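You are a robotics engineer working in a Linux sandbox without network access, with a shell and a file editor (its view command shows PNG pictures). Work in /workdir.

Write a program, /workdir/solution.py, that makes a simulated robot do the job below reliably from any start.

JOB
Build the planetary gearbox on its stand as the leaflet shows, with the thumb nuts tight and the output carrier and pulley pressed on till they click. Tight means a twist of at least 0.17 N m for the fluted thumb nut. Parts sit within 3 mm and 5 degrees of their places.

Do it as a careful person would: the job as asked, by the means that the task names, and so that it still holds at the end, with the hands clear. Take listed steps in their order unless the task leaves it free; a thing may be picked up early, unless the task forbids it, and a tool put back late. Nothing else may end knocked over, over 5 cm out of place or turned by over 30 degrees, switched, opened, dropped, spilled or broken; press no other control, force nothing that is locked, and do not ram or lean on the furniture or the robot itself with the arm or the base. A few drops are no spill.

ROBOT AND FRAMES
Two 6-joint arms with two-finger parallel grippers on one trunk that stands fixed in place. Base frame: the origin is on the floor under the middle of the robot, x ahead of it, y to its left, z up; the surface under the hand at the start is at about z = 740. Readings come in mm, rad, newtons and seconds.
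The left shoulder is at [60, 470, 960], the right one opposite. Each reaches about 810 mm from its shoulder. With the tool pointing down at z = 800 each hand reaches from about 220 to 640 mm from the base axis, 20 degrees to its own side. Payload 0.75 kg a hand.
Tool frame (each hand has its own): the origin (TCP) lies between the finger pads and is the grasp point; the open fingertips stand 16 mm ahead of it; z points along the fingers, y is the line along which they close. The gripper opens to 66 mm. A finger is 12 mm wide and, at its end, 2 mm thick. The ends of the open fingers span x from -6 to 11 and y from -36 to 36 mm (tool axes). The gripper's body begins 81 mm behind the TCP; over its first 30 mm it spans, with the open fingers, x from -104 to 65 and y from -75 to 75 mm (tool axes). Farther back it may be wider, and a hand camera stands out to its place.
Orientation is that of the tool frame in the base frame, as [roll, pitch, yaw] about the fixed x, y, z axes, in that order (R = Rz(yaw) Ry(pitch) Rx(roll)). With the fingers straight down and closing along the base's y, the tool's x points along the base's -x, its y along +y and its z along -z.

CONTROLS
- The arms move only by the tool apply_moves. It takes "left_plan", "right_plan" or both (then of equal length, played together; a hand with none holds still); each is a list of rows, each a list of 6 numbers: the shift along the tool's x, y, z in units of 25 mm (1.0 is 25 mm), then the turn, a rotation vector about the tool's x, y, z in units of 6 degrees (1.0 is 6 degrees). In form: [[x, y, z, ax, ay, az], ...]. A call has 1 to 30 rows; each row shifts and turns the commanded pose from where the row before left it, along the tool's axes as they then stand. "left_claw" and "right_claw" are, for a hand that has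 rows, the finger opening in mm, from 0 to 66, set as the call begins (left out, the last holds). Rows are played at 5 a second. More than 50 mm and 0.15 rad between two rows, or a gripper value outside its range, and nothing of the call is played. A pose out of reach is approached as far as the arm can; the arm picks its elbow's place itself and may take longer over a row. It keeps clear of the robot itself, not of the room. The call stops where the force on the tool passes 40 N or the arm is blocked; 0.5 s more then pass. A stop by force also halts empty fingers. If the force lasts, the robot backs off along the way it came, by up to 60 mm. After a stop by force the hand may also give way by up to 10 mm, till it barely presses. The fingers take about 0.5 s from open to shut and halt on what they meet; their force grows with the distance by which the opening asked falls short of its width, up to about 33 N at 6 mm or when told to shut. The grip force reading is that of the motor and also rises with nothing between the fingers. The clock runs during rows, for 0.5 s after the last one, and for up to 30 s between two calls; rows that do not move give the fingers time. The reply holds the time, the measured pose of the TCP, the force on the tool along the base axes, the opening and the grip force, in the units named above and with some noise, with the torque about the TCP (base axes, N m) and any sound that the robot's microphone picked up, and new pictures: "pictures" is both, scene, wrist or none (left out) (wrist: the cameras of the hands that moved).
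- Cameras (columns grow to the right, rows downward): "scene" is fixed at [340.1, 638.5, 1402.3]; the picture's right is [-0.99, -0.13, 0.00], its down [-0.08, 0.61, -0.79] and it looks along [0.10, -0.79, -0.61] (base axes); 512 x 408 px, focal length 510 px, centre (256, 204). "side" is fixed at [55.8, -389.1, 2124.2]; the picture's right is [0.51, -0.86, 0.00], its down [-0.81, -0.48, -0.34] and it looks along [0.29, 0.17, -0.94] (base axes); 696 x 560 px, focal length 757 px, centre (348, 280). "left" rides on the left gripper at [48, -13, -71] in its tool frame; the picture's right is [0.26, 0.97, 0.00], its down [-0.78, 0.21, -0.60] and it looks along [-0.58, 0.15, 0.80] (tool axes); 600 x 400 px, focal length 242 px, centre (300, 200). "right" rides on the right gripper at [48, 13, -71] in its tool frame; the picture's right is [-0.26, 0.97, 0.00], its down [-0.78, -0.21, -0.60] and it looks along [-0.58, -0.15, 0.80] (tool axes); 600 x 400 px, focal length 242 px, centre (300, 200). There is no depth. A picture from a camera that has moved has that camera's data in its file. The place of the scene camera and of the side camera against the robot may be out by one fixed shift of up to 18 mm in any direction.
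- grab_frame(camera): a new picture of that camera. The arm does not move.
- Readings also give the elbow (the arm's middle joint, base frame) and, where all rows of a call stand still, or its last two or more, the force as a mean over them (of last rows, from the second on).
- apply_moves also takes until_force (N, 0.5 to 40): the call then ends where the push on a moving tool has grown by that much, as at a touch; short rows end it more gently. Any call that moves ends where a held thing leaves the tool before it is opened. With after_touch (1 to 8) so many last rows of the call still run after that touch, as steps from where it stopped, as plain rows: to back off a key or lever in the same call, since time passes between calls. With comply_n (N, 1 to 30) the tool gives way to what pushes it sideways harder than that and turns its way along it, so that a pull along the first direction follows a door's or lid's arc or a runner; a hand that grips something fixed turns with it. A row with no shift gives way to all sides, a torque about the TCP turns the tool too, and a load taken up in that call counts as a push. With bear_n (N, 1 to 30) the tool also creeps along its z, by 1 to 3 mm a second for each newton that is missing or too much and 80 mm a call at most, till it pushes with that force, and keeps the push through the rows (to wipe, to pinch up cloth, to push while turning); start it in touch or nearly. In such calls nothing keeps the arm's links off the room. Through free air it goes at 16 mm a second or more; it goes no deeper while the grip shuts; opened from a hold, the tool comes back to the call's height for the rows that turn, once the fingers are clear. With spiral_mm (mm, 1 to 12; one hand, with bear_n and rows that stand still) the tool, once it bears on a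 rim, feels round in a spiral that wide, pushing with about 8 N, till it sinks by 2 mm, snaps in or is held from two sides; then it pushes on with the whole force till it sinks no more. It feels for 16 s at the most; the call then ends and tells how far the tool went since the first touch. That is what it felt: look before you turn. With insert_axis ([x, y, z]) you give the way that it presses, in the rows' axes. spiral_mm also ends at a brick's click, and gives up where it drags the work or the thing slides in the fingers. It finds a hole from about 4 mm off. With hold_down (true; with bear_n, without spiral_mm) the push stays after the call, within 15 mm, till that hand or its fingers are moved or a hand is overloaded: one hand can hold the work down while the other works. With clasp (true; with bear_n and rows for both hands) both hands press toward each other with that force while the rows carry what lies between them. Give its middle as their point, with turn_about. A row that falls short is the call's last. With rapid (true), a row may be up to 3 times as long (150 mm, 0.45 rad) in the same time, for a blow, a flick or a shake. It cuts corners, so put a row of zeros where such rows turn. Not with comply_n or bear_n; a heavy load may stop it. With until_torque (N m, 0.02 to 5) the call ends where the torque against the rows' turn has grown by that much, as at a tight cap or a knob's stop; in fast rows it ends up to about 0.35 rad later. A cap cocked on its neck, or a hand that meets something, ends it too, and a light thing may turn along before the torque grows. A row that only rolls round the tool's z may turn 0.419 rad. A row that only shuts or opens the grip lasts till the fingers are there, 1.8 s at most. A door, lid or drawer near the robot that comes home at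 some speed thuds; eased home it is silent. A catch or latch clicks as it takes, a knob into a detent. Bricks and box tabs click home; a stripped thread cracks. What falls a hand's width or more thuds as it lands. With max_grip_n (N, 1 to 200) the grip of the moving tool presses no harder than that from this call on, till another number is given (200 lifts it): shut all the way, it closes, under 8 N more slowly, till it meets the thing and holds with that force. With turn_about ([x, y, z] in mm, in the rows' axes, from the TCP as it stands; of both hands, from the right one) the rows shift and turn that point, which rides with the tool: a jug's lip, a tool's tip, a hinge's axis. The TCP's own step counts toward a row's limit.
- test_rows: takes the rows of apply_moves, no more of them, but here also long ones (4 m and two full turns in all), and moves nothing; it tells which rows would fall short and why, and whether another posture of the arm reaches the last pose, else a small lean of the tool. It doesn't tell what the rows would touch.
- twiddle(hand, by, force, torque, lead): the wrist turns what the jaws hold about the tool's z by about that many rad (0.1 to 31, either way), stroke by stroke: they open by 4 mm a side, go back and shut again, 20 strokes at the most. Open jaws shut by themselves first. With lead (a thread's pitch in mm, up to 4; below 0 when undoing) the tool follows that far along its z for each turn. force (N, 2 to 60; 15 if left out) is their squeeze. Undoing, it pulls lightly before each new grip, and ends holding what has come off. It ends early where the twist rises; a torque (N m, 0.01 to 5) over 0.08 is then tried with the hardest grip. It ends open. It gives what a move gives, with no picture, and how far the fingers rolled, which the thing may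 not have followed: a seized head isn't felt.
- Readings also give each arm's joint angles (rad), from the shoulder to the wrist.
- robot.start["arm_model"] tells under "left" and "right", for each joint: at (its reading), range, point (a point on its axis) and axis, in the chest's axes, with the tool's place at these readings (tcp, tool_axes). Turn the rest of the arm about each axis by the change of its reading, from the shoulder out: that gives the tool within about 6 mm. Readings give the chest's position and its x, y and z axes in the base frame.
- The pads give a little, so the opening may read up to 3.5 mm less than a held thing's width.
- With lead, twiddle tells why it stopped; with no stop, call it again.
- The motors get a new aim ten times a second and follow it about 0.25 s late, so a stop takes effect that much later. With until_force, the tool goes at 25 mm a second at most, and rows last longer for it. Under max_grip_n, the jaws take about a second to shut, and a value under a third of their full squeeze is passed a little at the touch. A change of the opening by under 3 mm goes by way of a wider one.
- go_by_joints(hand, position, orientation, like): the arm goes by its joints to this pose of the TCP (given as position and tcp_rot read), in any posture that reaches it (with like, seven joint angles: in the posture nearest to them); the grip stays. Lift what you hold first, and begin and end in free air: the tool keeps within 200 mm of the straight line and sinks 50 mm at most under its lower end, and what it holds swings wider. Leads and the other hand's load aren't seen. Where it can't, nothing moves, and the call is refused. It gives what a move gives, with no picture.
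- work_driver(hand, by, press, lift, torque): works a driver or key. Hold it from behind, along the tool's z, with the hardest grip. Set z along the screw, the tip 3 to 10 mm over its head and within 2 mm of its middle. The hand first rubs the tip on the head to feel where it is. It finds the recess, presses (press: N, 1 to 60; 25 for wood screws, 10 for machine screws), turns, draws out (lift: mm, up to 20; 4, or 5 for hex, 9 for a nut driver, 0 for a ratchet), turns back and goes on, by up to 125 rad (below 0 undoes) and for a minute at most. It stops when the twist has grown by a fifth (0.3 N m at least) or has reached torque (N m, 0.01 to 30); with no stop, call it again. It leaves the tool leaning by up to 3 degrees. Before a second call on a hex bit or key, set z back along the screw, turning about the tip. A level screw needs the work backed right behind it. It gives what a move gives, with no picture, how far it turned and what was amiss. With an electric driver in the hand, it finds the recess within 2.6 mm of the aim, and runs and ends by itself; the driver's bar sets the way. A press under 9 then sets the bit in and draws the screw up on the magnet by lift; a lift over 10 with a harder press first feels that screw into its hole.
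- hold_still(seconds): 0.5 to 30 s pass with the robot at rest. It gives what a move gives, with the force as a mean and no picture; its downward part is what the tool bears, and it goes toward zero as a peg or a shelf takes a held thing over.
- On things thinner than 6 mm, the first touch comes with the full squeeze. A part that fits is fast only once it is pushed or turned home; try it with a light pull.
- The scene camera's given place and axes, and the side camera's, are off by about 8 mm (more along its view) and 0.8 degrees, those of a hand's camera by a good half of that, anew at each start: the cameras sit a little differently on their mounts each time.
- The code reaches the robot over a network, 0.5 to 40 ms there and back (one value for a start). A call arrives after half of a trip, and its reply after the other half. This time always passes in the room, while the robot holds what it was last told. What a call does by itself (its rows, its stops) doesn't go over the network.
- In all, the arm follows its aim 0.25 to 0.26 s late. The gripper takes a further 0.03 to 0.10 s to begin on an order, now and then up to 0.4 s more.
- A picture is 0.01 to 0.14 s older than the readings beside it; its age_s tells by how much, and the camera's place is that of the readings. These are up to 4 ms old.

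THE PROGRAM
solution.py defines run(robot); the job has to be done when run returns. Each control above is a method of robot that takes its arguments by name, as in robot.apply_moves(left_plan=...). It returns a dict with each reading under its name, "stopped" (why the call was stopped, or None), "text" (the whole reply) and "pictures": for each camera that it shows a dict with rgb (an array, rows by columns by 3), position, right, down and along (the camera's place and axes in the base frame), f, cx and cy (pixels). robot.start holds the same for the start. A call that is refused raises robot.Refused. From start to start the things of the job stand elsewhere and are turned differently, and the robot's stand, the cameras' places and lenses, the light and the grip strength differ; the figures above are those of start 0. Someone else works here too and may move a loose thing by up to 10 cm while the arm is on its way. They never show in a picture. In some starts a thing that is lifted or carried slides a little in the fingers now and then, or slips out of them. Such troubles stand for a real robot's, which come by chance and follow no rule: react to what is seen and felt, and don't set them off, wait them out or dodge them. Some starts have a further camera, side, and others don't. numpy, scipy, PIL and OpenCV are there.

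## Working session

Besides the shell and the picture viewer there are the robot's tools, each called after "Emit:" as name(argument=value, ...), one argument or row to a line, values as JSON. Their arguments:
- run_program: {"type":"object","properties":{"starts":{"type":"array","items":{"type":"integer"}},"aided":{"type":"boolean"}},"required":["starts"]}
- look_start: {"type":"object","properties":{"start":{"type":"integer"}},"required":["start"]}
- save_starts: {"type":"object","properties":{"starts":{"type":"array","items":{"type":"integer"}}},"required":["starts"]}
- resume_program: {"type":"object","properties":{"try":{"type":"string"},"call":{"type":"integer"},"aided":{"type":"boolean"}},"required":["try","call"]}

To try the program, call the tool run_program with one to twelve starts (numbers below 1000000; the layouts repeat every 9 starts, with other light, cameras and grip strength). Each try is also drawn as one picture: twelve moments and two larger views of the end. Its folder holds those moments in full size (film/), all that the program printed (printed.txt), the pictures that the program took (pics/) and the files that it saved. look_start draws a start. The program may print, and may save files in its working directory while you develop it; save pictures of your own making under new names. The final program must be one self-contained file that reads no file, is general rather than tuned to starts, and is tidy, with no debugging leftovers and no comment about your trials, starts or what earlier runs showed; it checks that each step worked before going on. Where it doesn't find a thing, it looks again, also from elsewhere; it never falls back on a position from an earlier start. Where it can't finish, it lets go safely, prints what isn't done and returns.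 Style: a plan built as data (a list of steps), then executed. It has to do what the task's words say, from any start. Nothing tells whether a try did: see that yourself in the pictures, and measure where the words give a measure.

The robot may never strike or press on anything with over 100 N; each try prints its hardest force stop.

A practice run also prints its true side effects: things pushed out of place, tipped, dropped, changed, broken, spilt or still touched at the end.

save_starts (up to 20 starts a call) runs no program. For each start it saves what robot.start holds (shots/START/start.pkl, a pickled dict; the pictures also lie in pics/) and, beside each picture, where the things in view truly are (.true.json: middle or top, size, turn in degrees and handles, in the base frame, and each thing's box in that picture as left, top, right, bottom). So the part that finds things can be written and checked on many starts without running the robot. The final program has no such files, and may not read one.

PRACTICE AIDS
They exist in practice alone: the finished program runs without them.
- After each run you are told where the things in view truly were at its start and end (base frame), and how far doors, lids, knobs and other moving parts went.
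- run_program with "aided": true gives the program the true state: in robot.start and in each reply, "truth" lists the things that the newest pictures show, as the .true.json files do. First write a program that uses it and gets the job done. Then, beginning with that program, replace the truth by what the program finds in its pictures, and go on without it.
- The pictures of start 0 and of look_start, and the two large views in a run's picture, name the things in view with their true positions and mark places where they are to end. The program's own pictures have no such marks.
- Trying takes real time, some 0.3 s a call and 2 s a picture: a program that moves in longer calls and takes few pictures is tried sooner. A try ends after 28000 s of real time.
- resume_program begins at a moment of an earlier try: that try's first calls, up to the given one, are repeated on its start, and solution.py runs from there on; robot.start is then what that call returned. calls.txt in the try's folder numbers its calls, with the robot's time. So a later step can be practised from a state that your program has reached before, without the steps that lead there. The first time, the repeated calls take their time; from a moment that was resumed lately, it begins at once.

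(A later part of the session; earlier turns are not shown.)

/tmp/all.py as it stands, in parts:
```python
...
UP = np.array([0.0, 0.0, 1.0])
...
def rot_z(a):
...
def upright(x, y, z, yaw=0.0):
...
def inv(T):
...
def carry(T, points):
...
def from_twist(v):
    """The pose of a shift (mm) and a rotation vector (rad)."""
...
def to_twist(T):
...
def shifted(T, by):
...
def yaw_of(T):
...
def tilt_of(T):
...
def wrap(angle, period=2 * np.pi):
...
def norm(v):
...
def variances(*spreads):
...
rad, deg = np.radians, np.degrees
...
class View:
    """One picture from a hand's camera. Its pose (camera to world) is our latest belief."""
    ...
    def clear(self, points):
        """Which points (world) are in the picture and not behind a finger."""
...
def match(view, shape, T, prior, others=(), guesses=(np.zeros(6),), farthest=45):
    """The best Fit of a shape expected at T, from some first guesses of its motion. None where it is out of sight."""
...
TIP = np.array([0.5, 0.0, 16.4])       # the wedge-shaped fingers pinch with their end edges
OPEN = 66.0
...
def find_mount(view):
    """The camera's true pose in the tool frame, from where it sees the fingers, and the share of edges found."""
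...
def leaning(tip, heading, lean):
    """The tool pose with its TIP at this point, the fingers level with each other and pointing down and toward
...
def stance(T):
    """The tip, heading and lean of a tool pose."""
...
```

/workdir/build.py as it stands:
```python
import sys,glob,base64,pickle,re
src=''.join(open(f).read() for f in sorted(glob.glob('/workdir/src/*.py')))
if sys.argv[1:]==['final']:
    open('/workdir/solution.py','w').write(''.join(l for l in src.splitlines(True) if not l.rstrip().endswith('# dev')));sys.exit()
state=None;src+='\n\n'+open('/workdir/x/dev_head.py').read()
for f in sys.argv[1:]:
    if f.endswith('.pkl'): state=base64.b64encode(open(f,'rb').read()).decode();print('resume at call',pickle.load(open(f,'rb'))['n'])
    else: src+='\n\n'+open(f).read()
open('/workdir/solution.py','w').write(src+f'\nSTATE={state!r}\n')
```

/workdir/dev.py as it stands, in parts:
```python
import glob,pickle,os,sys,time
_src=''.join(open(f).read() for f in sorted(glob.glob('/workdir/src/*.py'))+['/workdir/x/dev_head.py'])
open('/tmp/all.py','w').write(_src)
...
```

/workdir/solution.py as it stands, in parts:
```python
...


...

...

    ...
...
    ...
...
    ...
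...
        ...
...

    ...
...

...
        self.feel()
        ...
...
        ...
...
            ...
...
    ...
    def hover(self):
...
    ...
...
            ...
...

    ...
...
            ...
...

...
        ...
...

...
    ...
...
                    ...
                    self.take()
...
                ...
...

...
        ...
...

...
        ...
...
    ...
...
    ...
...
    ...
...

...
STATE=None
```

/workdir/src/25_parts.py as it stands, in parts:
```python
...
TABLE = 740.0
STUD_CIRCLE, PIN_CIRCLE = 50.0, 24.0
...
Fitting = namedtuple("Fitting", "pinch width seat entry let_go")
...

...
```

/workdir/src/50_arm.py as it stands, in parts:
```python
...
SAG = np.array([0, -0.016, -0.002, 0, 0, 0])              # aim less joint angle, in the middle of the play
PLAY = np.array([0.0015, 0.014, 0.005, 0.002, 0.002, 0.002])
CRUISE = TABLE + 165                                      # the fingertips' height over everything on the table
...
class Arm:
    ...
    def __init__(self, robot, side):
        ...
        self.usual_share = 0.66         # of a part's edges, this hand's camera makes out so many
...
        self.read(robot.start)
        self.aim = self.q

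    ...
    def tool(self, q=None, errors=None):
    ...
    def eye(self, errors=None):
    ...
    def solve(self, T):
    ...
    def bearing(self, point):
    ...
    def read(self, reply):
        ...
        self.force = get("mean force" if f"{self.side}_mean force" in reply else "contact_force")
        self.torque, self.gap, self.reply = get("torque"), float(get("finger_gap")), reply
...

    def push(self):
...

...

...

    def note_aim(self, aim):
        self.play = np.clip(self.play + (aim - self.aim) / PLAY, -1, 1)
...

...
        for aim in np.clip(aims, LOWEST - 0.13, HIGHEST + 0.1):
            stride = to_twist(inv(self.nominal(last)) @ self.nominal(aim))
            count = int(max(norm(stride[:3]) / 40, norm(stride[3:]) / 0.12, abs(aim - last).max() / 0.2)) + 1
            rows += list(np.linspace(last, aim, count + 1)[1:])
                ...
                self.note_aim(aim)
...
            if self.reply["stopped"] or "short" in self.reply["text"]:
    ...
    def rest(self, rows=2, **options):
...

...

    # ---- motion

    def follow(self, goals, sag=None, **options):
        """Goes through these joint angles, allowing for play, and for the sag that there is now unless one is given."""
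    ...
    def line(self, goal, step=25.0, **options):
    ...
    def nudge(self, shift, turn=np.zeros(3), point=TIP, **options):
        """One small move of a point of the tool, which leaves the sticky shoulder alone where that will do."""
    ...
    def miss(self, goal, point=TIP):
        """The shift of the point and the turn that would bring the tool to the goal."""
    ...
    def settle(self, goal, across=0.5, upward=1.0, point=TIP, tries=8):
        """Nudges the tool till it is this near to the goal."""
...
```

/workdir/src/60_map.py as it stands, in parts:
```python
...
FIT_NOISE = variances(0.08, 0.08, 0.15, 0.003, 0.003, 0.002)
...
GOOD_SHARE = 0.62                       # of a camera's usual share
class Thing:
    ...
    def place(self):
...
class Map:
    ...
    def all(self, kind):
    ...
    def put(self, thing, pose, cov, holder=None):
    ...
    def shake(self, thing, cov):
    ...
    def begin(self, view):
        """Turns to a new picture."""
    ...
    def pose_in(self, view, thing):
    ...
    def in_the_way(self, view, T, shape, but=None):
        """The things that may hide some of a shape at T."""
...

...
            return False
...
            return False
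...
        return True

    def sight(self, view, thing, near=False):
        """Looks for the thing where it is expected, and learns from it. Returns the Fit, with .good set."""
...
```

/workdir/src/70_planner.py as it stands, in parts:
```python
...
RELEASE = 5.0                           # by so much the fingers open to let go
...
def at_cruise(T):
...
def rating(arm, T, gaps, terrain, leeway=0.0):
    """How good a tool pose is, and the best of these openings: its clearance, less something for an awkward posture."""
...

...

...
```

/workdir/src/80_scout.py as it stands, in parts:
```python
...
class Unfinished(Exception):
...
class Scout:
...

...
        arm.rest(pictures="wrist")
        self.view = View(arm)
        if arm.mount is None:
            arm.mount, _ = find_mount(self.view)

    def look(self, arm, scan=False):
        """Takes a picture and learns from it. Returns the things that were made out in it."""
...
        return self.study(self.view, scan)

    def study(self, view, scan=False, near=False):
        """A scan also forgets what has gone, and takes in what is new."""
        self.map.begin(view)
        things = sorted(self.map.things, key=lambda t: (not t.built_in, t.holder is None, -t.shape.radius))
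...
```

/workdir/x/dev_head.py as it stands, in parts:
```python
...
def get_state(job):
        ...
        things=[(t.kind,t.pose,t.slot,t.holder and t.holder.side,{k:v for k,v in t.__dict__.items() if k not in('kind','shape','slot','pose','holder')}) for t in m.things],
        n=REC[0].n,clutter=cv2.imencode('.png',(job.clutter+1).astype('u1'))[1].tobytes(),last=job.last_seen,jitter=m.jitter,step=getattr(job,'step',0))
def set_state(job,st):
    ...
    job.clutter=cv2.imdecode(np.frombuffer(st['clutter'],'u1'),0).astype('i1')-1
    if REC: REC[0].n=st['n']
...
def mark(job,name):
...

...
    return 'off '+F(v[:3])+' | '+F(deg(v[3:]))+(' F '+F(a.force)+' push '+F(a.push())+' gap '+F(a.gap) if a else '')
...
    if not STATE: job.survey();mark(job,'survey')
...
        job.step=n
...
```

```bash
cd /workdir
python3 - <<'E'
p='src/25_parts.py';s=open(p).read()
a=s.index('FITTING = {');b=s.index('\n\n',a)
s=s[:a]+'''FITTING = {"motor": Fitting(46.0, 4.8, 6.0, 15.7, 0), "ring": Fitting(16.5, 9.4, 44.0, 101.0, 0),
           "carrier": Fitting(20.0, 6.8, 49.1, 67.5, 0), "sun": Fitting(14.5, 14.6, 54.3, 67.5, 2.5),
           "planet": Fitting(14.5, 14.6, 54.3, 79.5, 4.5), "output": Fitting(32.0, 9.9, 73.2, 79.5, 0),
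           "bridge": Fitting(30.0, 35.6, 65.4, 102.0, 0), "nut": Fitting(7.5, 23.0, 92.2, 101.0, 6.2),
           "bearing": Fitting(4.8, 25.5, 95.3, 123.0, 3.5), "collar": Fitting(4.0, 16.8, 103.2, 123.0, 0),
           "pulley": Fitting(6.0, 28.0, 110.5, 123.0, 0)}'''+s[b:]
open(p,'w').write(s)
p='src/50_arm.py';s=open(p).read()
s=s.replace('''        self.read(robot.start)
''','''        self.sounds = []
        self.read(robot.start)
''')
s=s.replace('''float(get("finger_gap")), reply
''','''float(get("finger_gap")), reply
        if reply.get("heard"):
            self.sounds.append(str(reply["heard"]))
''')
s=s.replace('''    def note_aim(self, aim):''','''    def twist(self, point):
        """The torque that the tool bears about the upright through a point."""
        return self.torque[2] + np.cross(self.tool()[:3, 3] - point, self.force)[2] / 1000

    def heard(self, *words):
        return any(word in sound for word in words for sound in self.sounds)

    def note_aim(self, aim):''')
s=s.replace('''    def send(self, aims, pace=1.0, claw=None, **options):
        """Plays these joint aims as rows. Returns whether all of them were played."""
        rows, last = [], self.aim
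''','''    def send(self, aims, claw=None, **options):
        """Plays these joint aims as rows, after the fingers have moved. Returns whether all of them were played."""
        rows, last = [self.aim] * (claw is not None), self.aim
''').replace('''abs(aim - last).max() / 0.2) / pace) + 1''','''abs(aim - last).max() / 0.2)) + 1''')
s=s.replace('''    # ---- motion
''','''    def relax(self):
        """Stops pushing against whatever the tool touches."""
        self.send([self.q + SAG] * 2)
        self.play = np.zeros(6)

    # ---- motion
''')
s=s.replace('''            if "heard" in self.reply["text"]: say("HEARD", self.reply.get("heard"))  # dev''','''            if self.reply.get("heard"): say("HEARD", self.reply.get("heard"))  # dev''')
open(p,'w').write(s)
p='src/70_planner.py';s=open(p).read()
s+='''

def choose_swing(arms, tip, gap, terrain):
    """The arm, the lean and the first and last heading of the widest clockwise stroke about an upright axis."""
    def runs(arm, lean):
        headings = arm.bearing(tip) + rad(np.arange(80, -80, -1.5))
        poses = [leaning(tip, heading, lean) for heading in headings]
        free = [rating(arm, T, [gap], terrain)[0] > -np.inf for T in poses]
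        bounds = np.flatnonzero(np.diff(np.r_[0, free, 0])).reshape(-1, 2)
        return [(arm, lean, headings[a], headings[b - 1]) for a, b in bounds]

    swings = [run for arm in arms for lean in rad([38, 42, 46, 50]) for run in runs(arm, lean)]
    return max(swings, key=lambda swing: swing[2] - swing[3] - 0.2 * swing[1], default=None)
'''
open(p,'w').write(s)
E
cat > src/90_builder.py <<'E'


# ---------------------------------------------------------------- building

SLID = variances(3, 3, 3, 0.15, 0.15, 0.15)
STIRRED = variances(0.2, 0.2, 0.1, 0.002, 0.002, 0.04)
PITCH = 1.0                             # of the studs' thread
TIGHT, AMPLY_TIGHT = 0.19, 0.27         # N m


class Mishap(Exception):
    """This attempt has failed, but another may work."""


class Builder(Scout):
    """Carries out the steps of the plan. It works on one part at a time."""

    def __init__(self, robot):
        super().__init__(robot)
        self.kind, self.number, self.part, self.arm, self.turn = None, 0, None, self.arms[1], 0.0

    # ---- where the part is to go

    @property
    def fitting(self):
        return FITTING[self.kind]

    def built(self, kind):
        return [thing for thing in self.map.all(kind) if thing.built_in]

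    def seat(self):
        """The part's pose when it is home, going by the parts that are there. Gears are turned so as to mesh."""
        ahead = yaw_of(self.stand.pose)

        def on(kind, yaw=0.0, radius=0.0, angle=0.0):
            x, y, _ = self.built(kind)[0].place + rot_z(ahead + angle) @ [radius, 0, 0]
            return upright(x, y, TABLE + self.fitting.seat, ahead + yaw + self.turn)

        def angle_of(kind, period):
            return wrap(yaw_of(self.built(kind)[0].pose) - ahead, period)

        if self.kind in ("motor", "ring", "bridge"):
            return on("stand")
        if self.kind == "nut":
            return on("stand", 0, STUD_CIRCLE, self.number * rad(120))
        if self.kind == "carrier":
            return on("motor")
        carrier, ring = angle_of("carrier", rad(90)), angle_of("ring", rad(10))
        if self.kind == "sun":
            return on("motor", 4 * carrier - 3 * ring)
        if self.kind == "planet":
            return on("carrier", rad(15) - 2 * carrier + 3 * ring, PIN_CIRCLE, carrier + self.number * rad(90))
        return on("carrier", carrier) if self.kind == "output" else on("output")

    def goal(self, height, aside=(0, 0), yaw=0.0):
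        """The tool pose that holds the part so far over its seat."""
        there = shifted(self.seat() @ upright(0, 0, 0, yaw), [*aside, height])
        return there @ inv(self.part.pose) @ inv(from_twist(self.map.jitter))

    def height(self):
        """Of the held part, over its seat."""
        return -self.arm.miss(self.goal(0), self.part.pose[:3, 3])[0][2]

    def choose_turn(self):
        """Of the turns that leave the part looking the same, takes the one that suits the hand best."""
        terrain, self.turn = self.terrain(self.part), 0.0
        period = self.part.shape.period if self.part.shape.period and self.kind != "nut" else rad(5)
        gaps = [self.fitting.width + RELEASE]
        score, self.turn = max((rating(self.arm, self.goal(self.fitting.let_go, yaw=yaw), gaps, terrain, 0.07)[0], yaw)
                               for yaw in np.arange(0, 2 * np.pi - 0.01, period))
        say("TURN", F(score), F(deg(stance(self.goal(0))[1:])))  # dev
        if score == -np.inf:
            raise Mishap("it can't be brought to its place as it is held")

    # ---- taking and holding

    def rise(self):
        for _ in range(3):
            if stance(self.arm.tool())[0][2] > CRUISE - 15 or self.arm.line(at_cruise(self.arm.tool())):
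                break

    def holding(self):
        return self.arm.gap > max(self.fitting.width - 4, 1.5)

    def feel(self):
        if not self.holding():
            raise Mishap("it is not in the fingers")

    def watch(self):
        """Looks at the held part and at what is below it. The part may have slid in the fingers."""
        self.feel()
        self.map.shake(self.part, variances(0.3, 0.3, 0.3, 0.01, 0.01, 0.01))
        self.photograph(self.arm)
        slid = self.map.has_shifted(self.view, self.part, SLID)
        if self.part not in self.study(self.view) and not slid:
            raise Mishap("it was not made out in the fingers")
        say(" held", self.where(), truth(self.arm, self.part))  # dev

    def take(self):
        self.part = self.find(self.kind)
        self.turn = 0.0
        way = choose_way(self.arms, self.part, shifted(self.seat(), UP * self.fitting.let_go), self.terrain())
        if way is None:
            raise Unfinished(f"no hand can take the {self.kind} where it lies")
        arm = self.arm = way.arm
        grasp = lambda height=0: shifted(self.part.world @ way.hold, UP * height)
        say("PICK", self.kind, arm.side, F(deg(stance(grasp())[1:])), way.gap, F(way.score))  # dev
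        self.go(arm, at_cruise(grasp()), claw=way.gap)
        for height in (self.part.shape.top - self.fitting.pinch + 14, 3, None):
            if self.part not in self.look(arm, scan=True):
                raise Mishap("it was not where it had been seen")
            if height is not None:
                arm.line(grasp(height), step=25 if height > 3 else 8)
        arm.settle(grasp(), 0.7, 0.8)
        in_hand = inv(arm.tool()) @ self.part.world
        arm.rest(claw=0)
        self.feel()
        centred = shifted(in_hand, [0, -carry(in_hand @ way.hold, TIP)[1], 0])
        self.map.put(self.part, centred, variances(1, 1, 1, 0.04, 0.04, 0.06), arm)
        arm.line(shifted(arm.tool(), UP * 30), step=10)
        self.watch()
        self.rise()

    # ---- bringing the part home

    def hover(self):
        """Brings the held part to just over its guide."""
        entry = self.fitting.entry - self.fitting.seat
        self.choose_turn()
        self.go(self.arm, at_cruise(self.goal(entry)))
        self.watch()
        self.choose_turn()
        for above, step in ((68 if self.kind == "motor" else 14, 25), (7, 8)):
            self.arm.line(self.goal(entry + above), step)
            self.watch()
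        self.arm.settle(self.goal(entry + 4), 0.6, 2, self.part.pose[:3, 3], tries=5)
        self.watch()

    def lower(self):
        """Lowers the part in small steps. Where it comes to rest too early, it feels round for its way in."""
        entry, floor = self.fitting.entry - self.fitting.seat, self.fitting.let_go
        lowest, stuck = np.inf, 0
        for _ in range(120):
            height, push = self.height(), self.arm.push()
            if height < floor + 0.5 or height < floor + 1.8 and push > 3.5:
                return
            if height < lowest - 1:
                lowest, stuck = height, 0
            elif push > 2.5:
                stuck += 1
                if stuck > 40:
                    break
                if stuck % 8 == 3:
                    self.watch()
            radius = min(0.35 * np.sqrt(max(stuck - 3, 0)), 2)
            aside = radius * np.array([np.cos(2.4 * stuck), np.sin(2.4 * stuck)])
            yaw = rad(2) * radius * np.sin(0.9 * stuck) * (self.part.shape.turns > 0)
            down = min(2 if height > entry - 3 else 3, height - floor + 0.3, 0.8 * (4.2 - push))
            self.steer(self.goal(0, aside, yaw), 0.7 if stuck or height > entry - 1 else 0.4, max(down, -1))
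            if stuck or self.arm.push() > 2.5: say(self.where(), "stuck" * (stuck > 0))  # dev
        raise Mishap("it would not go in")

    def steer(self, goal, gain, down):
        point = self.part.pose[:3, 3]
        shift, turn = self.arm.miss(goal, point)
        self.arm.nudge(np.r_[gain * shift[:2], -down], gain * turn, point)
        self.feel()

    def press(self):
        """Presses the part on till it clicks."""
        for _ in range(30):
            if self.arm.heard("snap", "click"):
                return
            if self.arm.push() > 25:
                break
            self.steer(self.goal(0), 0.5, 2)
            say("press", self.where())  # dev
        raise Mishap("it did not click")

    def let_go(self):
        """Lets the part go, and looks whether it is home."""
        self.arm.relax()
        self.arm.rest(claw=self.fitting.width + RELEASE)
        above = self.fitting.let_go * (self.kind == "nut")
        self.map.put(self.part, shifted(self.seat(), UP * above), variances(0.7, 0.7, 1.5 + self.fitting.let_go / 2, 0.02, 0.02, 0.06))
        self.part.built_in = True
        for thing in self.map.things:
            if thing.built_in and thing is not self.stand:
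                self.map.shake(thing, STIRRED)
        self.arm.line(shifted(self.arm.tool(), UP * 25), step=8)
        seen = self.part in self.look(self.arm)
        say("PLACED", self.kind, seen, self.where(), truth(self.arm, self.part))  # dev
        self.rise()
        off = self.part.place - self.seat()[:3, 3] - UP * above
        if not seen or norm(off[:2]) > 2 or off[2] > 2.2 or tilt_of(self.part.pose) > rad(4):
            raise Unfinished(f"the {self.kind} is not home")

    def recover(self):
        """Gets the hand back to cruising height, and the map to say where the part is."""
        if self.part.holder is not None and self.holding():
            self.rise()
            return
        if self.part.holder is not None:
            say("LOST at", F(self.part.place))  # dev
            self.forget(self.part)
        self.arm.rest(claw=min(self.fitting.width + 12, OPEN))
        self.rise()

    # ---- the actions of the plan

    def fit(self, kind, number, click=False):
        self.kind, self.number = kind, number
        for _ in range(6):
            try:
                if self.part is None or self.part.holder is None:
                    self.take()
                    mark(self, f"{kind}{number}_picked")  # dev
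                self.arm.sounds.clear()
                self.hover()
                self.lower()
                if click:
                    self.press()
                self.let_go()
                return
            except Mishap as mishap:
                reason = mishap
                say("MISHAP", mishap); mark(self, f"{kind}{number}_mishap{_}")  # dev
                self.recover()
        raise Unfinished(f"the {kind}: {reason}")

    def press_on(self, kind, number):
        self.fit(kind, number, click=True)

    def tighten(self, kind, number):
        self.kind, self.number, self.turn = kind, number, 0.0
        self.part = min(self.built(kind), key=lambda nut: norm(nut.place - self.seat()[:3, 3]))
        wrench = Wrench(self)
        self.arm = wrench.arm
        wrench.approach()
        twist = wrench.screw_down()
        self.arm.line(shifted(self.arm.tool(), UP * 25), step=8)
        self.rise()
        if twist < TIGHT:
            raise Unfinished(f"a nut took a twist of only {twist:.2f} N m")


class Wrench:
    """Turns a nut by strokes about its upright axis: grip, turn, open, go back."""
    PINCH, GAP, LIGHT_GRIP = 6.0, 30.0, 20.0

    def __init__(self, builder):
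        self.builder, self.nut, self.sag = builder, builder.part, SAG.copy()
        swing = choose_swing(builder.arms, builder.seat()[:3, 3] + UP * self.PINCH, self.GAP, builder.terrain(self.nut))
        if swing is None:
            raise Unfinished("no hand can turn a nut")
        self.arm, self.lean, self.first, self.last = swing
        say("SWING", self.arm.side, F(deg(swing[1:])))  # dev

    def pose(self, heading, above=0.0):
        return leaning(self.nut.place + UP * (self.PINCH + above), heading, self.lean)

    def path(self, start, end, step=0.1):
        return [self.arm.solve(self.pose(a)) for a in np.linspace(start, end, int(abs(end - start) / step) + 2)[1:]]

    def height(self):
        return self.nut.place[2] - self.builder.seat()[2, 3]

    def approach(self):
        middle = (self.first + self.last) / 2
        self.builder.go(self.arm, at_cruise(self.pose(middle)), claw=self.GAP + 6)
        for above in (24, 3):
            self.builder.look(self.arm)
            self.arm.line(self.pose(middle, above), step=10)
        self.builder.look(self.arm)
        self.arm.settle(self.pose(middle), 1, 1)
        self.sag = self.arm.aim - self.arm.q - PLAY * self.arm.play
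        self.arm.follow(self.path(middle, self.last), self.sag, claw=self.GAP)

    def go_back(self, within):
        path = self.path(self.last, self.first)
        self.arm.follow(path, self.sag, claw=self.GAP)
        self.sag += 0.5 * (path[-1] - self.arm.q)
        self.arm.settle(self.pose(self.first), within, within, tries=4)

    def spin(self, angle):
        """Quick strokes with a grip so light that it slips once the nut is down. Then looks how far it has got."""
        for _ in range(int(angle / (self.first - self.last)) + 1):
            self.go_back(within=2.5)
            self.arm.follow(self.path(self.first, self.last), self.sag, claw=self.LIGHT_GRIP)
        self.arm.rest(claw=self.GAP)
        self.builder.map.shake(self.nut, variances(0, 0, 0.2 + PITCH * angle / (2 * np.pi), 0, 0, 0.4))
        self.builder.look(self.arm)
        say("spun", F(self.height(), 2), truth(self.arm, self.nut))  # dev

    def slow_stroke(self, claw, enough=np.inf):
        """Turns in small steps till the twist is enough. Returns the twists felt, each the mean of two steps."""
        self.go_back(within=1.0)
        self.arm.rest(claw=claw)
        felt = []
        for q in self.path(self.first, max(self.last, self.first - rad(45)), rad(2.5)):
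            self.arm.follow([q], self.sag)
            felt.append(self.arm.twist(self.nut.place))
            if len(felt) > 1 and np.mean(felt[-2:]) > enough:
                break
        self.arm.relax()
        self.arm.rest(claw=self.GAP)
        say("slow", claw, F(felt, 2))  # dev
        return np.convolve(felt, [0.5, 0.5], "valid")

    def screw_down(self):
        """Returns the twist that the nut has taken."""
        for _ in range(10):
            before = self.height()
            if before < 0.6:
                break
            self.spin(2 * np.pi * min(before - 0.3, 1.5) / PITCH)
            if self.height() > before - 0.1 and self.height() < 2:
                break
        friction = np.median(self.slow_stroke(self.GAP))
        best, stalls = 0.0, 0
        for _ in range(14):
            twist = self.slow_stroke(0, friction + AMPLY_TIGHT).max() - friction
            best, stalls = max(best, twist), stalls + (twist > 0.12)
            if best > AMPLY_TIGHT or stalls >= 4 and best > TIGHT + 0.02:
                break
            if not stalls:
                self.spin(rad(90))
        say("TIGHT", F(best, 2), F(self.height(), 2))  # dev
        return best if self.height() < 2 else 0.0


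# ---------------------------------------------------------------- the plan

Step = namedtuple("Step", "action kind number", defaults=[0])
PLAN = [Step("fit", "motor"), Step("fit", "ring"), Step("fit", "carrier"), Step("fit", "sun"),
        *(Step("fit", "planet", pin) for pin in (0, 1, 3, 2)),
        Step("press_on", "output"), Step("fit", "bridge"),
        *(Step(action, "nut", stud) for stud in range(3) for action in ("fit", "tighten")),
        Step("fit", "bearing"), Step("fit", "collar"), Step("press_on", "pulley")]
E
python3 - <<'E'
p='/workdir/src/80_scout.py';s=open(p).read()
s=s.replace('''    def look(self, arm, scan=False):
        """Takes a picture and learns from it. Returns the things that were made out in it."""
        arm.rest(pictures="wrist")
        self.view = View(arm)
        if arm.mount is None:
            arm.mount, _ = find_mount(self.view)
        return self.study(self.view, scan)
''','''    def photograph(self, arm):
        arm.rest(pictures="wrist")
        self.view = View(arm)
        if arm.mount is None:
            arm.mount, _ = find_mount(self.view)

    def look(self, arm, scan=False):
        """Takes a picture and learns from it. Returns the things that were made out in it."""
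        self.photograph(arm)
        return self.study(self.view, scan)
''')
open(p,'w').write(s)
p='/workdir/src/60_map.py';s=open(p).read()
s=s.replace('''    def sight(self, view, thing, near=False):''','''    def has_shifted(self, view, thing, wide):
        """Whether the thing fits the picture better at some way from where it was. If so, it is put there."""
        self.begin(view)
        T, cov = self.pose_in(view, thing), self.cov[thing.slot, thing.slot] + FIT_NOISE
        others = self.in_the_way(view, T, thing.shape, thing)
        stayed = match(view, thing.shape, T, cov, others, farthest=3)
        if stayed is not None and stayed.share > 0.9 * view.arm.usual_share and stayed.surprise < 3:
            return False
        guesses = [np.zeros(6)] + [way * np.sqrt(np.diag(wide)) * np.eye(6)[k] for k in (3, 4, 5) for way in (-1.3, 1.3)]
        moved = match(view, thing.shape, T, wide, others, guesses)
        say("shifted?", stayed and F([stayed.share, stayed.surprise], 2), moved and F(moved.share, 2) + " " + F(moved.twist[:3]) + " " + F(deg(moved.twist[3:])))  # dev
        if moved is None or moved.share < max(GOOD_SHARE * view.arm.usual_share, stayed.share + 0.02 if stayed else 0):
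            return False
        self.put(thing, thing.pose @ from_twist(moved.twist), wide / 9, thing.holder)
        return True

    def sight(self, view, thing, near=False):''')
open(p,'w').write(s)
p='/workdir/x/dev_head.py';s=open(p).read()
s=s.replace("step=getattr(job,'step',0))","step=getattr(job,'step',0))")
s=s.replace("    if REC: REC[0].n=st['n']","    if REC: REC[0].n=st['n']\n    job.part=next((t for t in job.map.things if t.holder),None)\n    if job.part: job.arm=job.part.holder\n    for a in job.arms: a.sounds=[]")
s+='''
def _where(self):
    t=self.part;seat=self.seat();a=t.holder
    v=to_twist(inv(seat)@(a.tool()@from_twist(self.map.jitter)@t.pose if a else t.pose));v[:3]=seat[:3,:3]@v[:3];v[3:]=seat[:3,:3]@v[3:]
    return 'off '+F(v[:3])+' | '+F(deg(v[3:]))+(' F '+F(a.force)+' push '+F(a.push())+' gap '+F(a.gap) if a else '')
Builder.where=_where
def steps(job,skip=lambda s:False,until=None):
    if not STATE: job.survey();mark(job,'survey')
    for n,s in list(enumerate(PLAN))[job.step:]:
        job.step=n
        if skip(s): continue
        if until and until(s): return
        getattr(job,s.action)(s.kind,s.number);job.step=n+1;mark(job,f'{s.kind}{s.number}_{s.action}')
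    print('ALL DONE')
def run(robot): dev_run(robot,Builder,main)
'''
open(p,'w').write(s)
E
echo "def main(job): steps(job)" > x/m.py; ./py build.py x/m.py; ./py -c "
from dev import *
import glob
for f in sorted(glob.glob('runs/0[12]*/log.pkl')):
    try:
        L=pickle.load(open(f,'rb'));print(f,[max(o[h+'_gripper_force'] for _,_,o in L) for h in('left','right')])
    except Exception as e: pass
"
```

```text
runs/015_start1/log.pkl [0.2, 22.4]
runs/016_start1/log.pkl [0.2, 22.4]
runs/017_start1/log.pkl [0.2, 22.4]
runs/018_start1/log.pkl [22.6, 22.5]
runs/019_start1/log.pkl [0.2, 0.2]
runs/019_start9/log.pkl [0.2, 0.2]
runs/020_start1/log.pkl [22.6, 22.5]
runs/020_start9/log.pkl [33.6, 33.6]
runs/021_start1/log.pkl [0.1, 22.3]
runs/022_start1/log.pkl [0.2, 22.9]
runs/023_start1/log.pkl [0.3, 22.7]
runs/024_start1/log.pkl [0.2, 22.4]
runs/025_start1/log.pkl [0.3, 22.8]
runs/026_start1/log.pkl [0.3, 23.0]
runs/027_start1/log.pkl [0.2, 22.6]
```

Emit:
run_program(
  starts=[2,3,4,9],
  aided=true,
)

```text
start 2: the program ran to its end; ended at 82 s after 28 calls; force stops 0; side effects: none; picture: runs/028_start2/film.png
truly, at the start (base frame, mm): sun gear middle [438.0, -141.0, 749.0], turned -70.0 degrees; bare stepper motor middle [526.0, 107.0, 771.0], turned -113.0 degrees; ring gear housing middle [655.0, 83.0, 751.0], turned -95.0 degrees; pinned planet carrier middle [429.0, 160.0, 755.0], turned -75.0 degrees; bearing bridge middle [688.0, -173.0, 758.0], turned -95.0 degrees; sealed bearing middle [684.0, -326.0, 744.0], turned -104.0 degrees; spacer collar middle [614.0, -384.0, 744.0], turned -105.0 degrees; planet gear middle [397.0, -201.0, 749.0], turned 76.0 degrees; planet gear middle [502.0, -222.0, 749.0], turned 137.0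 degrees; planet gear middle [492.0, -123.0, 749.0], turned 47.0 degrees; planet gear middle [603.0, -184.0, 749.0], turned 72.0 degrees; output carrier middle [595.0, -302.0, 765.0], turned -56.0 degrees; belt pulley middle [430.0, -365.0, 748.0], turned -122.0 degrees; fluted thumb nut middle [718.0, -396.0, 748.0], turned -96.0 degrees; fluted thumb nut middle [616.0, -469.0, 748.0], turned -59.0 degrees; fluted thumb nut middle [565.0, -412.0, 748.0], turned -119.0 degrees
truly, at the end (base frame, mm): sun gear middle [438.0, -141.0, 749.0], turned -70.0 degrees; bare stepper motor middle [526.0, 107.0, 771.0], turned -113.0 degrees; ring gear housing middle [655.0, 83.0, 751.0], turned -95.0 degrees; pinned planet carrier middle [429.0, 160.0, 755.0], turned -75.0 degrees; bearing bridge middle [688.0, -173.0, 758.0], turned -95.0 degrees; sealed bearing middle [684.0, -326.0, 744.0], turned -104.0 degrees; spacer collar middle [614.0, -384.0, 744.0], turned -105.0 degrees; planet gear middle [397.0, -201.0, 749.0], turned 76.0 degrees; planet gear middle [502.0, -222.0, 749.0], turned 137.0 degrees; planet gear middle [492.0, -123.0, 749.0], turned 47.0 degrees; planet gear middle [603.0, -184.0, 749.0], turned 72.0 degrees; output carrier middle [595.0, -302.0, 765.0], turned -56.0 degrees; belt pulley middle [430.0, -365.0, 748.0], turned -122.0 degrees; fluted thumb nut middle [718.0, -396.0, 748.0], turned -96.0 degrees; fluted thumb nut middle [616.0, -469.0, 748.0], turned -59.0 degrees; fluted thumb nut middle [565.0, -412.0, 748.0], turned -119.0 degrees
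CRASH

start 3: the program ran to its end; ended at 141 s after 51 calls; force stops 0; side effects: none; picture: runs/028_start3/film.png
truly, at the start (base frame, mm): sun gear middle [505.0, -155.0, 749.0], turned -81.0 degrees; bare stepper motor middle [487.0, 75.0, 771.0], turned -92.0 degrees; ring gear housing middle [680.0, 121.0, 751.0], turned -76.0 degrees; pinned planet carrier middle [424.0, 165.0, 755.0], turned -106.0 degrees; bearing bridge middle [684.0, -98.0, 758.0], turned -108.0 degrees; sealed bearing middle [703.0, -248.0, 744.0], turned -57.0 degrees; spacer collar middle [600.0, -416.0, 744.0], turned -52.0 degrees; planet gear middle [383.0, -115.0, 749.0], turned 40.0 degrees; planet gear middle [379.0, -266.0, 749.0], turned 111.0 degrees; planet gear middle [468.0, -73.0, 749.0], turned -7.0 degrees; planet gear middle [473.0, -205.0, 749.0], turned 101.0 degrees; output carrier middle [590.0, -305.0, 765.0], turned -68.0 degrees; belt pulley middle [437.0, -263.0, 748.0], turned -107.0 degrees; fluted thumb nut middle [674.0, -320.0, 748.0], turned -79.0 degrees; fluted thumb nut middle [723.0, -402.0, 748.0], turned -67.0 degrees; fluted thumb nut middle [533.0, -434.0, 748.0], turned -119.0 degrees
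truly, at the end (base frame, mm): sun gear middle [505.0, -155.0, 749.0], turned -81.0 degrees; bare stepper motor middle [487.0, 75.0, 771.0], turned -92.0 degrees; ring gear housing middle [680.0, 121.0, 751.0], turned -76.0 degrees; pinned planet carrier middle [424.0, 165.0, 755.0], turned -106.0 degrees; bearing bridge middle [684.0, -98.0, 758.0], turned -108.0 degrees; sealed bearing middle [703.0, -248.0, 744.0], turned -57.0 degrees; spacer collar middle [600.0, -416.0, 744.0], turned -52.0 degrees; planet gear middle [383.0, -115.0, 749.0], turned 40.0 degrees; planet gear middle [379.0, -266.0, 749.0], turned 111.0 degrees; planet gear middle [468.0, -73.0, 749.0], turned -7.0 degrees; planet gear middle [473.0, -205.0, 749.0], turned 101.0 degrees; output carrier middle [590.0, -305.0, 765.0], turned -68.0 degrees; belt pulley middle [437.0, -263.0, 748.0], turned -107.0 degrees; fluted thumb nut middle [674.0, -320.0, 748.0], turned -79.0 degrees; fluted thumb nut middle [723.0, -402.0, 748.0], turned -67.0 degrees; fluted thumb nut middle [533.0, -434.0, 748.0], turned -119.0 degrees
CRASH

start 4: the program ran to its end; ended at 79 s after 27 calls; force stops 0; side effects: none; picture: runs/028_start4/film.png
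truly, at the start (base frame, mm): sun gear middle [505.0, -64.0, 749.0], turned -104.0 degrees; bare stepper motor middle [480.0, 69.0, 771.0], turned -103.0 degrees; ring gear housing middle [659.0, 117.0, 751.0], turned -94.0 degrees; pinned planet carrier middle [430.0, 209.0, 755.0], turned -92.0 degrees; bearing bridge middle [658.0, -197.0, 758.0], turned -96.0 degrees; sealed bearing middle [696.0, -285.0, 744.0], turned -91.0 degrees; spacer collar middle [589.0, -415.0, 744.0], turned -75.0 degrees; planet gear middle [444.0, -208.0, 749.0], turned 103.0 degrees; planet gear middle [483.0, -315.0, 749.0], turned 122.0 degrees; planet gear middle [498.0, -175.0, 749.0], turned 32.0 degrees; planet gear middle [441.0, -128.0, 749.0], turned 100.0 degrees; output carrier middle [585.0, -305.0, 765.0], turned -60.0 degrees; belt pulley middle [418.0, -347.0, 748.0], turned -111.0 degrees; fluted thumb nut middle [715.0, -377.0, 748.0], turned -79.0 degrees; fluted thumb nut middle [598.0, -468.0, 748.0], turned -84.0 degrees; fluted thumb nut middle [467.0, -428.0, 748.0], turned -69.0 degrees
truly, at the end (base frame, mm): sun gear middle [505.0, -64.0, 749.0], turned -104.0 degrees; bare stepper motor middle [480.0, 69.0, 771.0], turned -103.0 degrees; ring gear housing middle [659.0, 117.0, 751.0], turned -94.0 degrees; pinned planet carrier middle [430.0, 209.0, 755.0], turned -92.0 degrees; bearing bridge middle [658.0, -197.0, 758.0], turned -96.0 degrees; sealed bearing middle [696.0, -285.0, 744.0], turned -91.0 degrees; spacer collar middle [589.0, -415.0, 744.0], turned -75.0 degrees; planet gear middle [444.0, -208.0, 749.0], turned 103.0 degrees; planet gear middle [483.0, -315.0, 749.0], turned 122.0 degrees; planet gear middle [498.0, -175.0,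 749.0], turned 32.0 degrees; planet gear middle [441.0, -128.0, 749.0], turned 100.0 degrees; output carrier middle [585.0, -305.0, 765.0], turned -60.0 degrees; belt pulley middle [418.0, -347.0, 748.0], turned -111.0 degrees; fluted thumb nut middle [715.0, -377.0, 748.0], turned -79.0 degrees; fluted thumb nut middle [598.0, -468.0, 748.0], turned -84.0 degrees; fluted thumb nut middle [467.0, -428.0, 748.0], turned -69.0 degrees
CRASH

start 9: the program ran to its end; ended at 112 s after 39 calls; force stops 0; side effects: none; picture: runs/028_start9/film.png
truly, at the start (base frame, mm): sun gear middle [351.0, -125.0, 749.0], turned -113.0 degrees; bare stepper motor middle [408.0, -50.0, 771.0], turned -55.0 degrees; ring gear housing middle [639.0, 43.0, 751.0], turned -88.0 degrees; pinned planet carrier middle [616.0, 197.0, 755.0], turned -69.0 degrees; bearing bridge middle [654.0, -227.0, 758.0], turned -88.0 degrees; sealed bearing middle [575.0, -262.0, 744.0], turned -115.0 degrees; spacer collar middle [474.0, -424.0, 744.0], turned -96.0 degrees; planet gear middle [453.0, -200.0, 749.0], turned 68.0 degrees; planet gear middle [440.0, -275.0, 749.0], turned 150.0 degrees; planet gear middle [450.0, -138.0, 749.0], turned 18.0 degrees; planet gear middle [548.0, -204.0, 749.0], turned 87.0 degrees; output carrier middle [557.0, -354.0, 765.0], turned -91.0 degrees; belt pulley middle [342.0, -339.0, 748.0], turned -108.0 degrees; fluted thumb nut middle [633.0, -425.0, 748.0], turned -78.0 degrees; fluted thumb nut middle [706.0, -447.0, 748.0], turned -114.0 degrees; fluted thumb nut middle [435.0, -505.0, 748.0], turned -64.0 degrees
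truly, at the end (base frame, mm): sun gear middle [351.0, -125.0, 749.0], turned -113.0 degrees; bare stepper motor middle [408.0, -50.0, 771.0], turned -55.0 degrees; ring gear housing middle [639.0, 43.0, 751.0], turned -88.0 degrees; pinned planet carrier middle [616.0, 197.0, 755.0], turned -69.0 degrees; bearing bridge middle [654.0, -227.0, 758.0], turned -88.0 degrees; sealed bearing middle [575.0, -262.0, 744.0], turned -115.0 degrees; spacer collar middle [474.0, -424.0, 744.0], turned -96.0 degrees; planet gear middle [453.0, -200.0, 749.0], turned 68.0 degrees; planet gear middle [440.0, -275.0, 749.0], turned 150.0 degrees; planet gear middle [450.0, -138.0, 749.0], turned 18.0 degrees; planet gear middle [548.0, -204.0, 749.0], turned 87.0 degrees; output carrier middle [557.0, -354.0, 765.0], turned -91.0 degrees; belt pulley middle [342.0, -339.0, 748.0], turned -108.0 degrees; fluted thumb nut middle [633.0, -425.0, 748.0], turned -78.0 degrees; fluted thumb nut middle [706.0, -447.0, 748.0], turned -114.0 degrees; fluted thumb nut middle [435.0, -505.0, 748.0], turned -64.0 degrees
CRASH
```

```bash
cd /workdir; tail -5 runs/028_start2/notes.txt; python3 - <<'E'
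p='src/90_builder.py';s=open(p).read()
s=s.replace("x, y, _ = self.built(kind)[0].place","x, y, _ = self.built(kind)[0].place")
E
grep -n "self.find(self.kind)" src/90_builder.py; grep -c . runs/028_start*/notes.txt
```

```text
  File "solution.py", line 1659, in steps
    for n,s in list(enumerate(PLAN))[job.step:]:
                                     ^^^^^^^^
AttributeError: 'Builder' object has no attribute 'step'. Did you mean: 'steer'?

100:        self.part = self.find(self.kind)
runs/028_start2/notes.txt:65
runs/028_start3/notes.txt:92
runs/028_start4/notes.txt:64
runs/028_start9/notes.txt:69
```

```bash
cd /workdir && sed -i "s/if not STATE: job.survey();mark(job,'survey')/if not STATE: job.step=0;job.survey();mark(job,'survey')/" x/dev_head.py && ./py build.py x/m.py && python3 -m pyflakes solution.py 2>&1 | head; grep -c found runs/028_start*/notes.txt; grep -h forget runs/028_start*/notes.txt
```

```text
python3.13: No module named pyflakes
runs/028_start2/notes.txt:17
runs/028_start3/notes.txt:17
runs/028_start4/notes.txt:17
runs/028_start9/notes.txt:17
```

Emit:
run_program(
  starts=[2,4,9],
  aided=true,
)

```text
start 2: the program ran to its end; ended at 168 s after 86 calls; force stops 0; side effects: gb ring is still touched; picture: runs/029_start2/film.png
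truly, at the start (base frame, mm): sun gear middle [438.0, -141.0, 749.0], turned -70.0 degrees; bare stepper motor middle [526.0, 107.0, 771.0], turned -113.0 degrees; ring gear housing middle [655.0, 83.0, 751.0], turned -95.0 degrees; pinned planet carrier middle [429.0, 160.0, 755.0], turned -75.0 degrees; bearing bridge middle [688.0, -173.0, 758.0], turned -95.0 degrees; sealed bearing middle [684.0, -326.0, 744.0], turned -104.0 degrees; spacer collar middle [614.0, -384.0, 744.0], turned -105.0 degrees; planet gear middle [397.0, -201.0, 749.0], turned 76.0 degrees; planet gear middle [502.0, -222.0, 749.0], turned 137.0 degrees; planet gear middle [492.0, -123.0, 749.0], turned 47.0 degrees; planet gear middle [603.0, -184.0, 749.0], turned 72.0 degrees; output carrier middle [595.0, -302.0, 765.0], turned -56.0 degrees; belt pulley middle [430.0, -365.0, 748.0], turned -122.0 degrees; fluted thumb nut middle [718.0, -396.0, 748.0], turned -96.0 degrees; fluted thumb nut middle [616.0, -469.0, 748.0], turned -59.0 degrees; fluted thumb nut middle [565.0, -412.0, 748.0], turned -119.0 degrees
truly, at the end (base frame, mm): sun gear middle [438.0, -141.0, 749.0], turned -70.0 degrees; bare stepper motor middle [585.0, -40.0, 777.0], turned -90.0 degrees; ring gear housing middle [653.0, 88.0, 898.0], turned -99.0 degrees; pinned planet carrier middle [429.0, 160.0, 755.0], turned -75.0 degrees; bearing bridge middle [688.0, -173.0, 758.0], turned -95.0 degrees; sealed bearing middle [684.0, -326.0, 744.0], turned -104.0 degrees; spacer collar middle [614.0, -384.0, 744.0], turned -105.0 degrees; planet gear middle [397.0, -201.0, 749.0], turned 76.0 degrees; planet gear middle [502.0, -222.0, 749.0], turned 137.0 degrees; planet gear middle [492.0, -123.0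, 749.0], turned 47.0 degrees; planet gear middle [603.0, -184.0, 749.0], turned 72.0 degrees; output carrier middle [595.0, -302.0, 765.0], turned -56.0 degrees; belt pulley middle [430.0, -365.0, 748.0], turned -122.0 degrees; fluted thumb nut middle [718.0, -396.0, 748.0], turned -96.0 degrees; fluted thumb nut middle [616.0, -469.0, 748.0], turned -59.0 degrees; fluted thumb nut middle [565.0, -412.0, 748.0], turned -119.0 degrees
CRASH

start 4: the program ran to its end; ended at 429 s after 286 calls; force stops 0; side effects: none; picture: runs/029_start4/film.png
truly, at the start (base frame, mm): sun gear middle [505.0, -64.0, 749.0], turned -104.0 degrees; bare stepper motor middle [480.0, 69.0, 771.0], turned -103.0 degrees; ring gear housing middle [659.0, 117.0, 751.0], turned -94.0 degrees; pinned planet carrier middle [430.0, 209.0, 755.0], turned -92.0 degrees; bearing bridge middle [658.0, -197.0, 758.0], turned -96.0 degrees; sealed bearing middle [696.0, -285.0, 744.0], turned -91.0 degrees; spacer collar middle [589.0, -415.0, 744.0], turned -75.0 degrees; planet gear middle [444.0, -208.0, 749.0], turned 103.0 degrees; planet gear middle [483.0, -315.0, 749.0], turned 122.0 degrees; planet gear middle [498.0, -175.0, 749.0], turned 32.0 degrees; planet gear middle [441.0, -128.0, 749.0], turned 100.0 degrees; output carrier middle [585.0, -305.0, 765.0], turned -60.0 degrees; belt pulley middle [418.0, -347.0, 748.0], turned -111.0 degrees; fluted thumb nut middle [715.0, -377.0, 748.0], turned -79.0 degrees; fluted thumb nut middle [598.0, -468.0, 748.0], turned -84.0 degrees; fluted thumb nut middle [467.0, -428.0, 748.0], turned -69.0 degrees
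truly, at the end (base frame, mm): sun gear middle [585.0, -41.0, 804.0], turned -103.0 degrees; bare stepper motor middle [585.0, -40.0, 777.0], turned 180.0 degrees; ring gear housing middle [592.0, -40.0, 795.0], turned -90.0 degrees; pinned planet carrier middle [585.0, -41.0, 805.0], turned 5.0 degrees; bearing bridge middle [658.0, -197.0, 758.0], turned -96.0 degrees; sealed bearing middle [696.0, -285.0, 744.0], turned -91.0 degrees; spacer collar middle [589.0, -415.0, 744.0], turned -75.0 degrees; planet gear middle [444.0, -208.0, 749.0], turned 103.0 degrees; planet gear middle [483.0, -315.0, 749.0], turned 122.0 degrees; planet gear middle [609.0, -39.0, 804.0], turned -23.0 degrees; planet gear middle [583.0, -17.0, 804.0], turned 67.0 degrees; output carrier middle [585.0, -305.0, 765.0], turned -60.0 degrees; belt pulley middle [418.0, -347.0, 748.0], turned -111.0 degrees; fluted thumb nut middle [715.0, -377.0, 748.0], turned -79.0 degrees; fluted thumb nut middle [598.0, -468.0, 748.0], turned -84.0 degrees; fluted thumb nut middle [467.0, -428.0, 748.0], turned -69.0 degrees
CRASH

start 9: the program ran to its end; ended at 459 s after 312 calls; force stops 0; side effects: none; picture: runs/029_start9/film.png
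truly, at the start (base frame, mm): sun gear middle [351.0, -125.0, 749.0], turned -113.0 degrees; bare stepper motor middle [408.0, -50.0, 771.0], turned -55.0 degrees; ring gear housing middle [639.0, 43.0, 751.0], turned -88.0 degrees; pinned planet carrier middle [616.0, 197.0, 755.0], turned -69.0 degrees; bearing bridge middle [654.0, -227.0, 758.0], turned -88.0 degrees; sealed bearing middle [575.0, -262.0, 744.0], turned -115.0 degrees; spacer collar middle [474.0, -424.0, 744.0], turned -96.0 degrees; planet gear middle [453.0, -200.0, 749.0], turned 68.0 degrees; planet gear middle [440.0, -275.0, 749.0], turned 150.0 degrees; planet gear middle [450.0, -138.0, 749.0], turned 18.0 degrees; planet gear middle [548.0, -204.0, 749.0], turned 87.0 degrees; output carrier middle [557.0, -354.0, 765.0], turned -91.0 degrees; belt pulley middle [342.0, -339.0, 748.0], turned -108.0 degrees; fluted thumb nut middle [633.0, -425.0, 748.0], turned -78.0 degrees; fluted thumb nut middle [706.0, -447.0, 748.0], turned -114.0 degrees; fluted thumb nut middle [435.0, -505.0, 748.0], turned -64.0 degrees
truly, at the end (base frame, mm): sun gear middle [535.0, -90.0, 804.0], turned -99.0 degrees; bare stepper motor middle [535.0, -90.0, 777.0], turned -180.0 degrees; ring gear housing middle [542.0, -90.0, 795.0], turned -89.0 degrees; pinned planet carrier middle [535.0, -91.0, 805.0], turned -83.0 degrees; bearing bridge middle [654.0, -227.0, 758.0], turned -88.0 degrees; sealed bearing middle [575.0, -262.0, 744.0], turned -115.0 degrees; spacer collar middle [474.0, -424.0, 744.0], turned -96.0 degrees; planet gear middle [453.0, -200.0, 749.0], turned 68.0 degrees; planet gear middle [440.0, -275.0, 749.0], turned 150.0 degrees; planet gear middle [559.0, -88.0, 804.0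], turned 68.0 degrees; planet gear middle [532.0, -67.0, 804.0], turned 67.0 degrees; output carrier middle [557.0, -354.0, 765.0], turned -91.0 degrees; belt pulley middle [342.0, -339.0, 748.0], turned -108.0 degrees; fluted thumb nut middle [633.0, -425.0, 748.0], turned -78.0 degrees; fluted thumb nut middle [706.0, -447.0, 748.0], turned -114.0 degrees; fluted thumb nut middle [435.0, -505.0, 748.0], turned -64.0 degrees
CRASH
```

```bash
cd /workdir; cat > sum.sh <<'E'
#!/bin/bash
# sum.sh run : the main events
for d in /workdir/runs/${1}*; do echo "== $d"; grep -E "MISHAP|LOST|STOP|HEARD|TIGHT|SWING|Error|Unfinished|forget|shifted|PLACED.*False${2:+|$2}" $d/notes.txt | cut -c1-${W:-170}; grep MARK $d/notes.txt | tail -1; done
E
chmod +x sum.sh; ./sum.sh 029
```

```text
== /workdir/runs/029_start2
[23] STOP left None ["left hand out of reach, approached as far as the arm can: row 14 (row 14: the arm can't take that pose from this posture; short by 13.0 mm and 0.035
[85] shifted? 0.26 1.83 0.48 -2.2 0.7 1.4 -0.6 -0.5 -14.4
[86] MISHAP it can't be brought to its place as it is held
[86] MISHAP it can't be brought to its place as it is held
[86] MISHAP it can't be brought to its place as it is held
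[86] MISHAP it can't be brought to its place as it is held
[86] MISHAP it can't be brought to its place as it is held
[86] MISHAP it can't be brought to its place as it is held
    raise Unfinished(f"the {kind}: {reason}")
<run_path>.Unfinished: the ring: it can't be brought to its place as it is held
[86] MARK ring0_mishap5
== /workdir/runs/029_start4
[145] shifted? 0.53 0.66 0.54 -0.1 0.1 0.1 0.4 0.2 -0.1
[148] shifted? 0.53 0.61 0.54 0.0 0.0 0.1 0.3 0.1 -0.0
[217] shifted? 0.23 3.19 0.60 1.0 3.8 0.6 2.3 -0.0 -0.7
    raise Unfinished(f"the {self.kind} is not home")
<run_path>.Unfinished: the planet is not home
[261] MARK planet1_picked
== /workdir/runs/029_start9
    raise Unfinished(f"the {self.kind} is not home")
<run_path>.Unfinished: the planet is not home
[289] MARK planet1_picked
```

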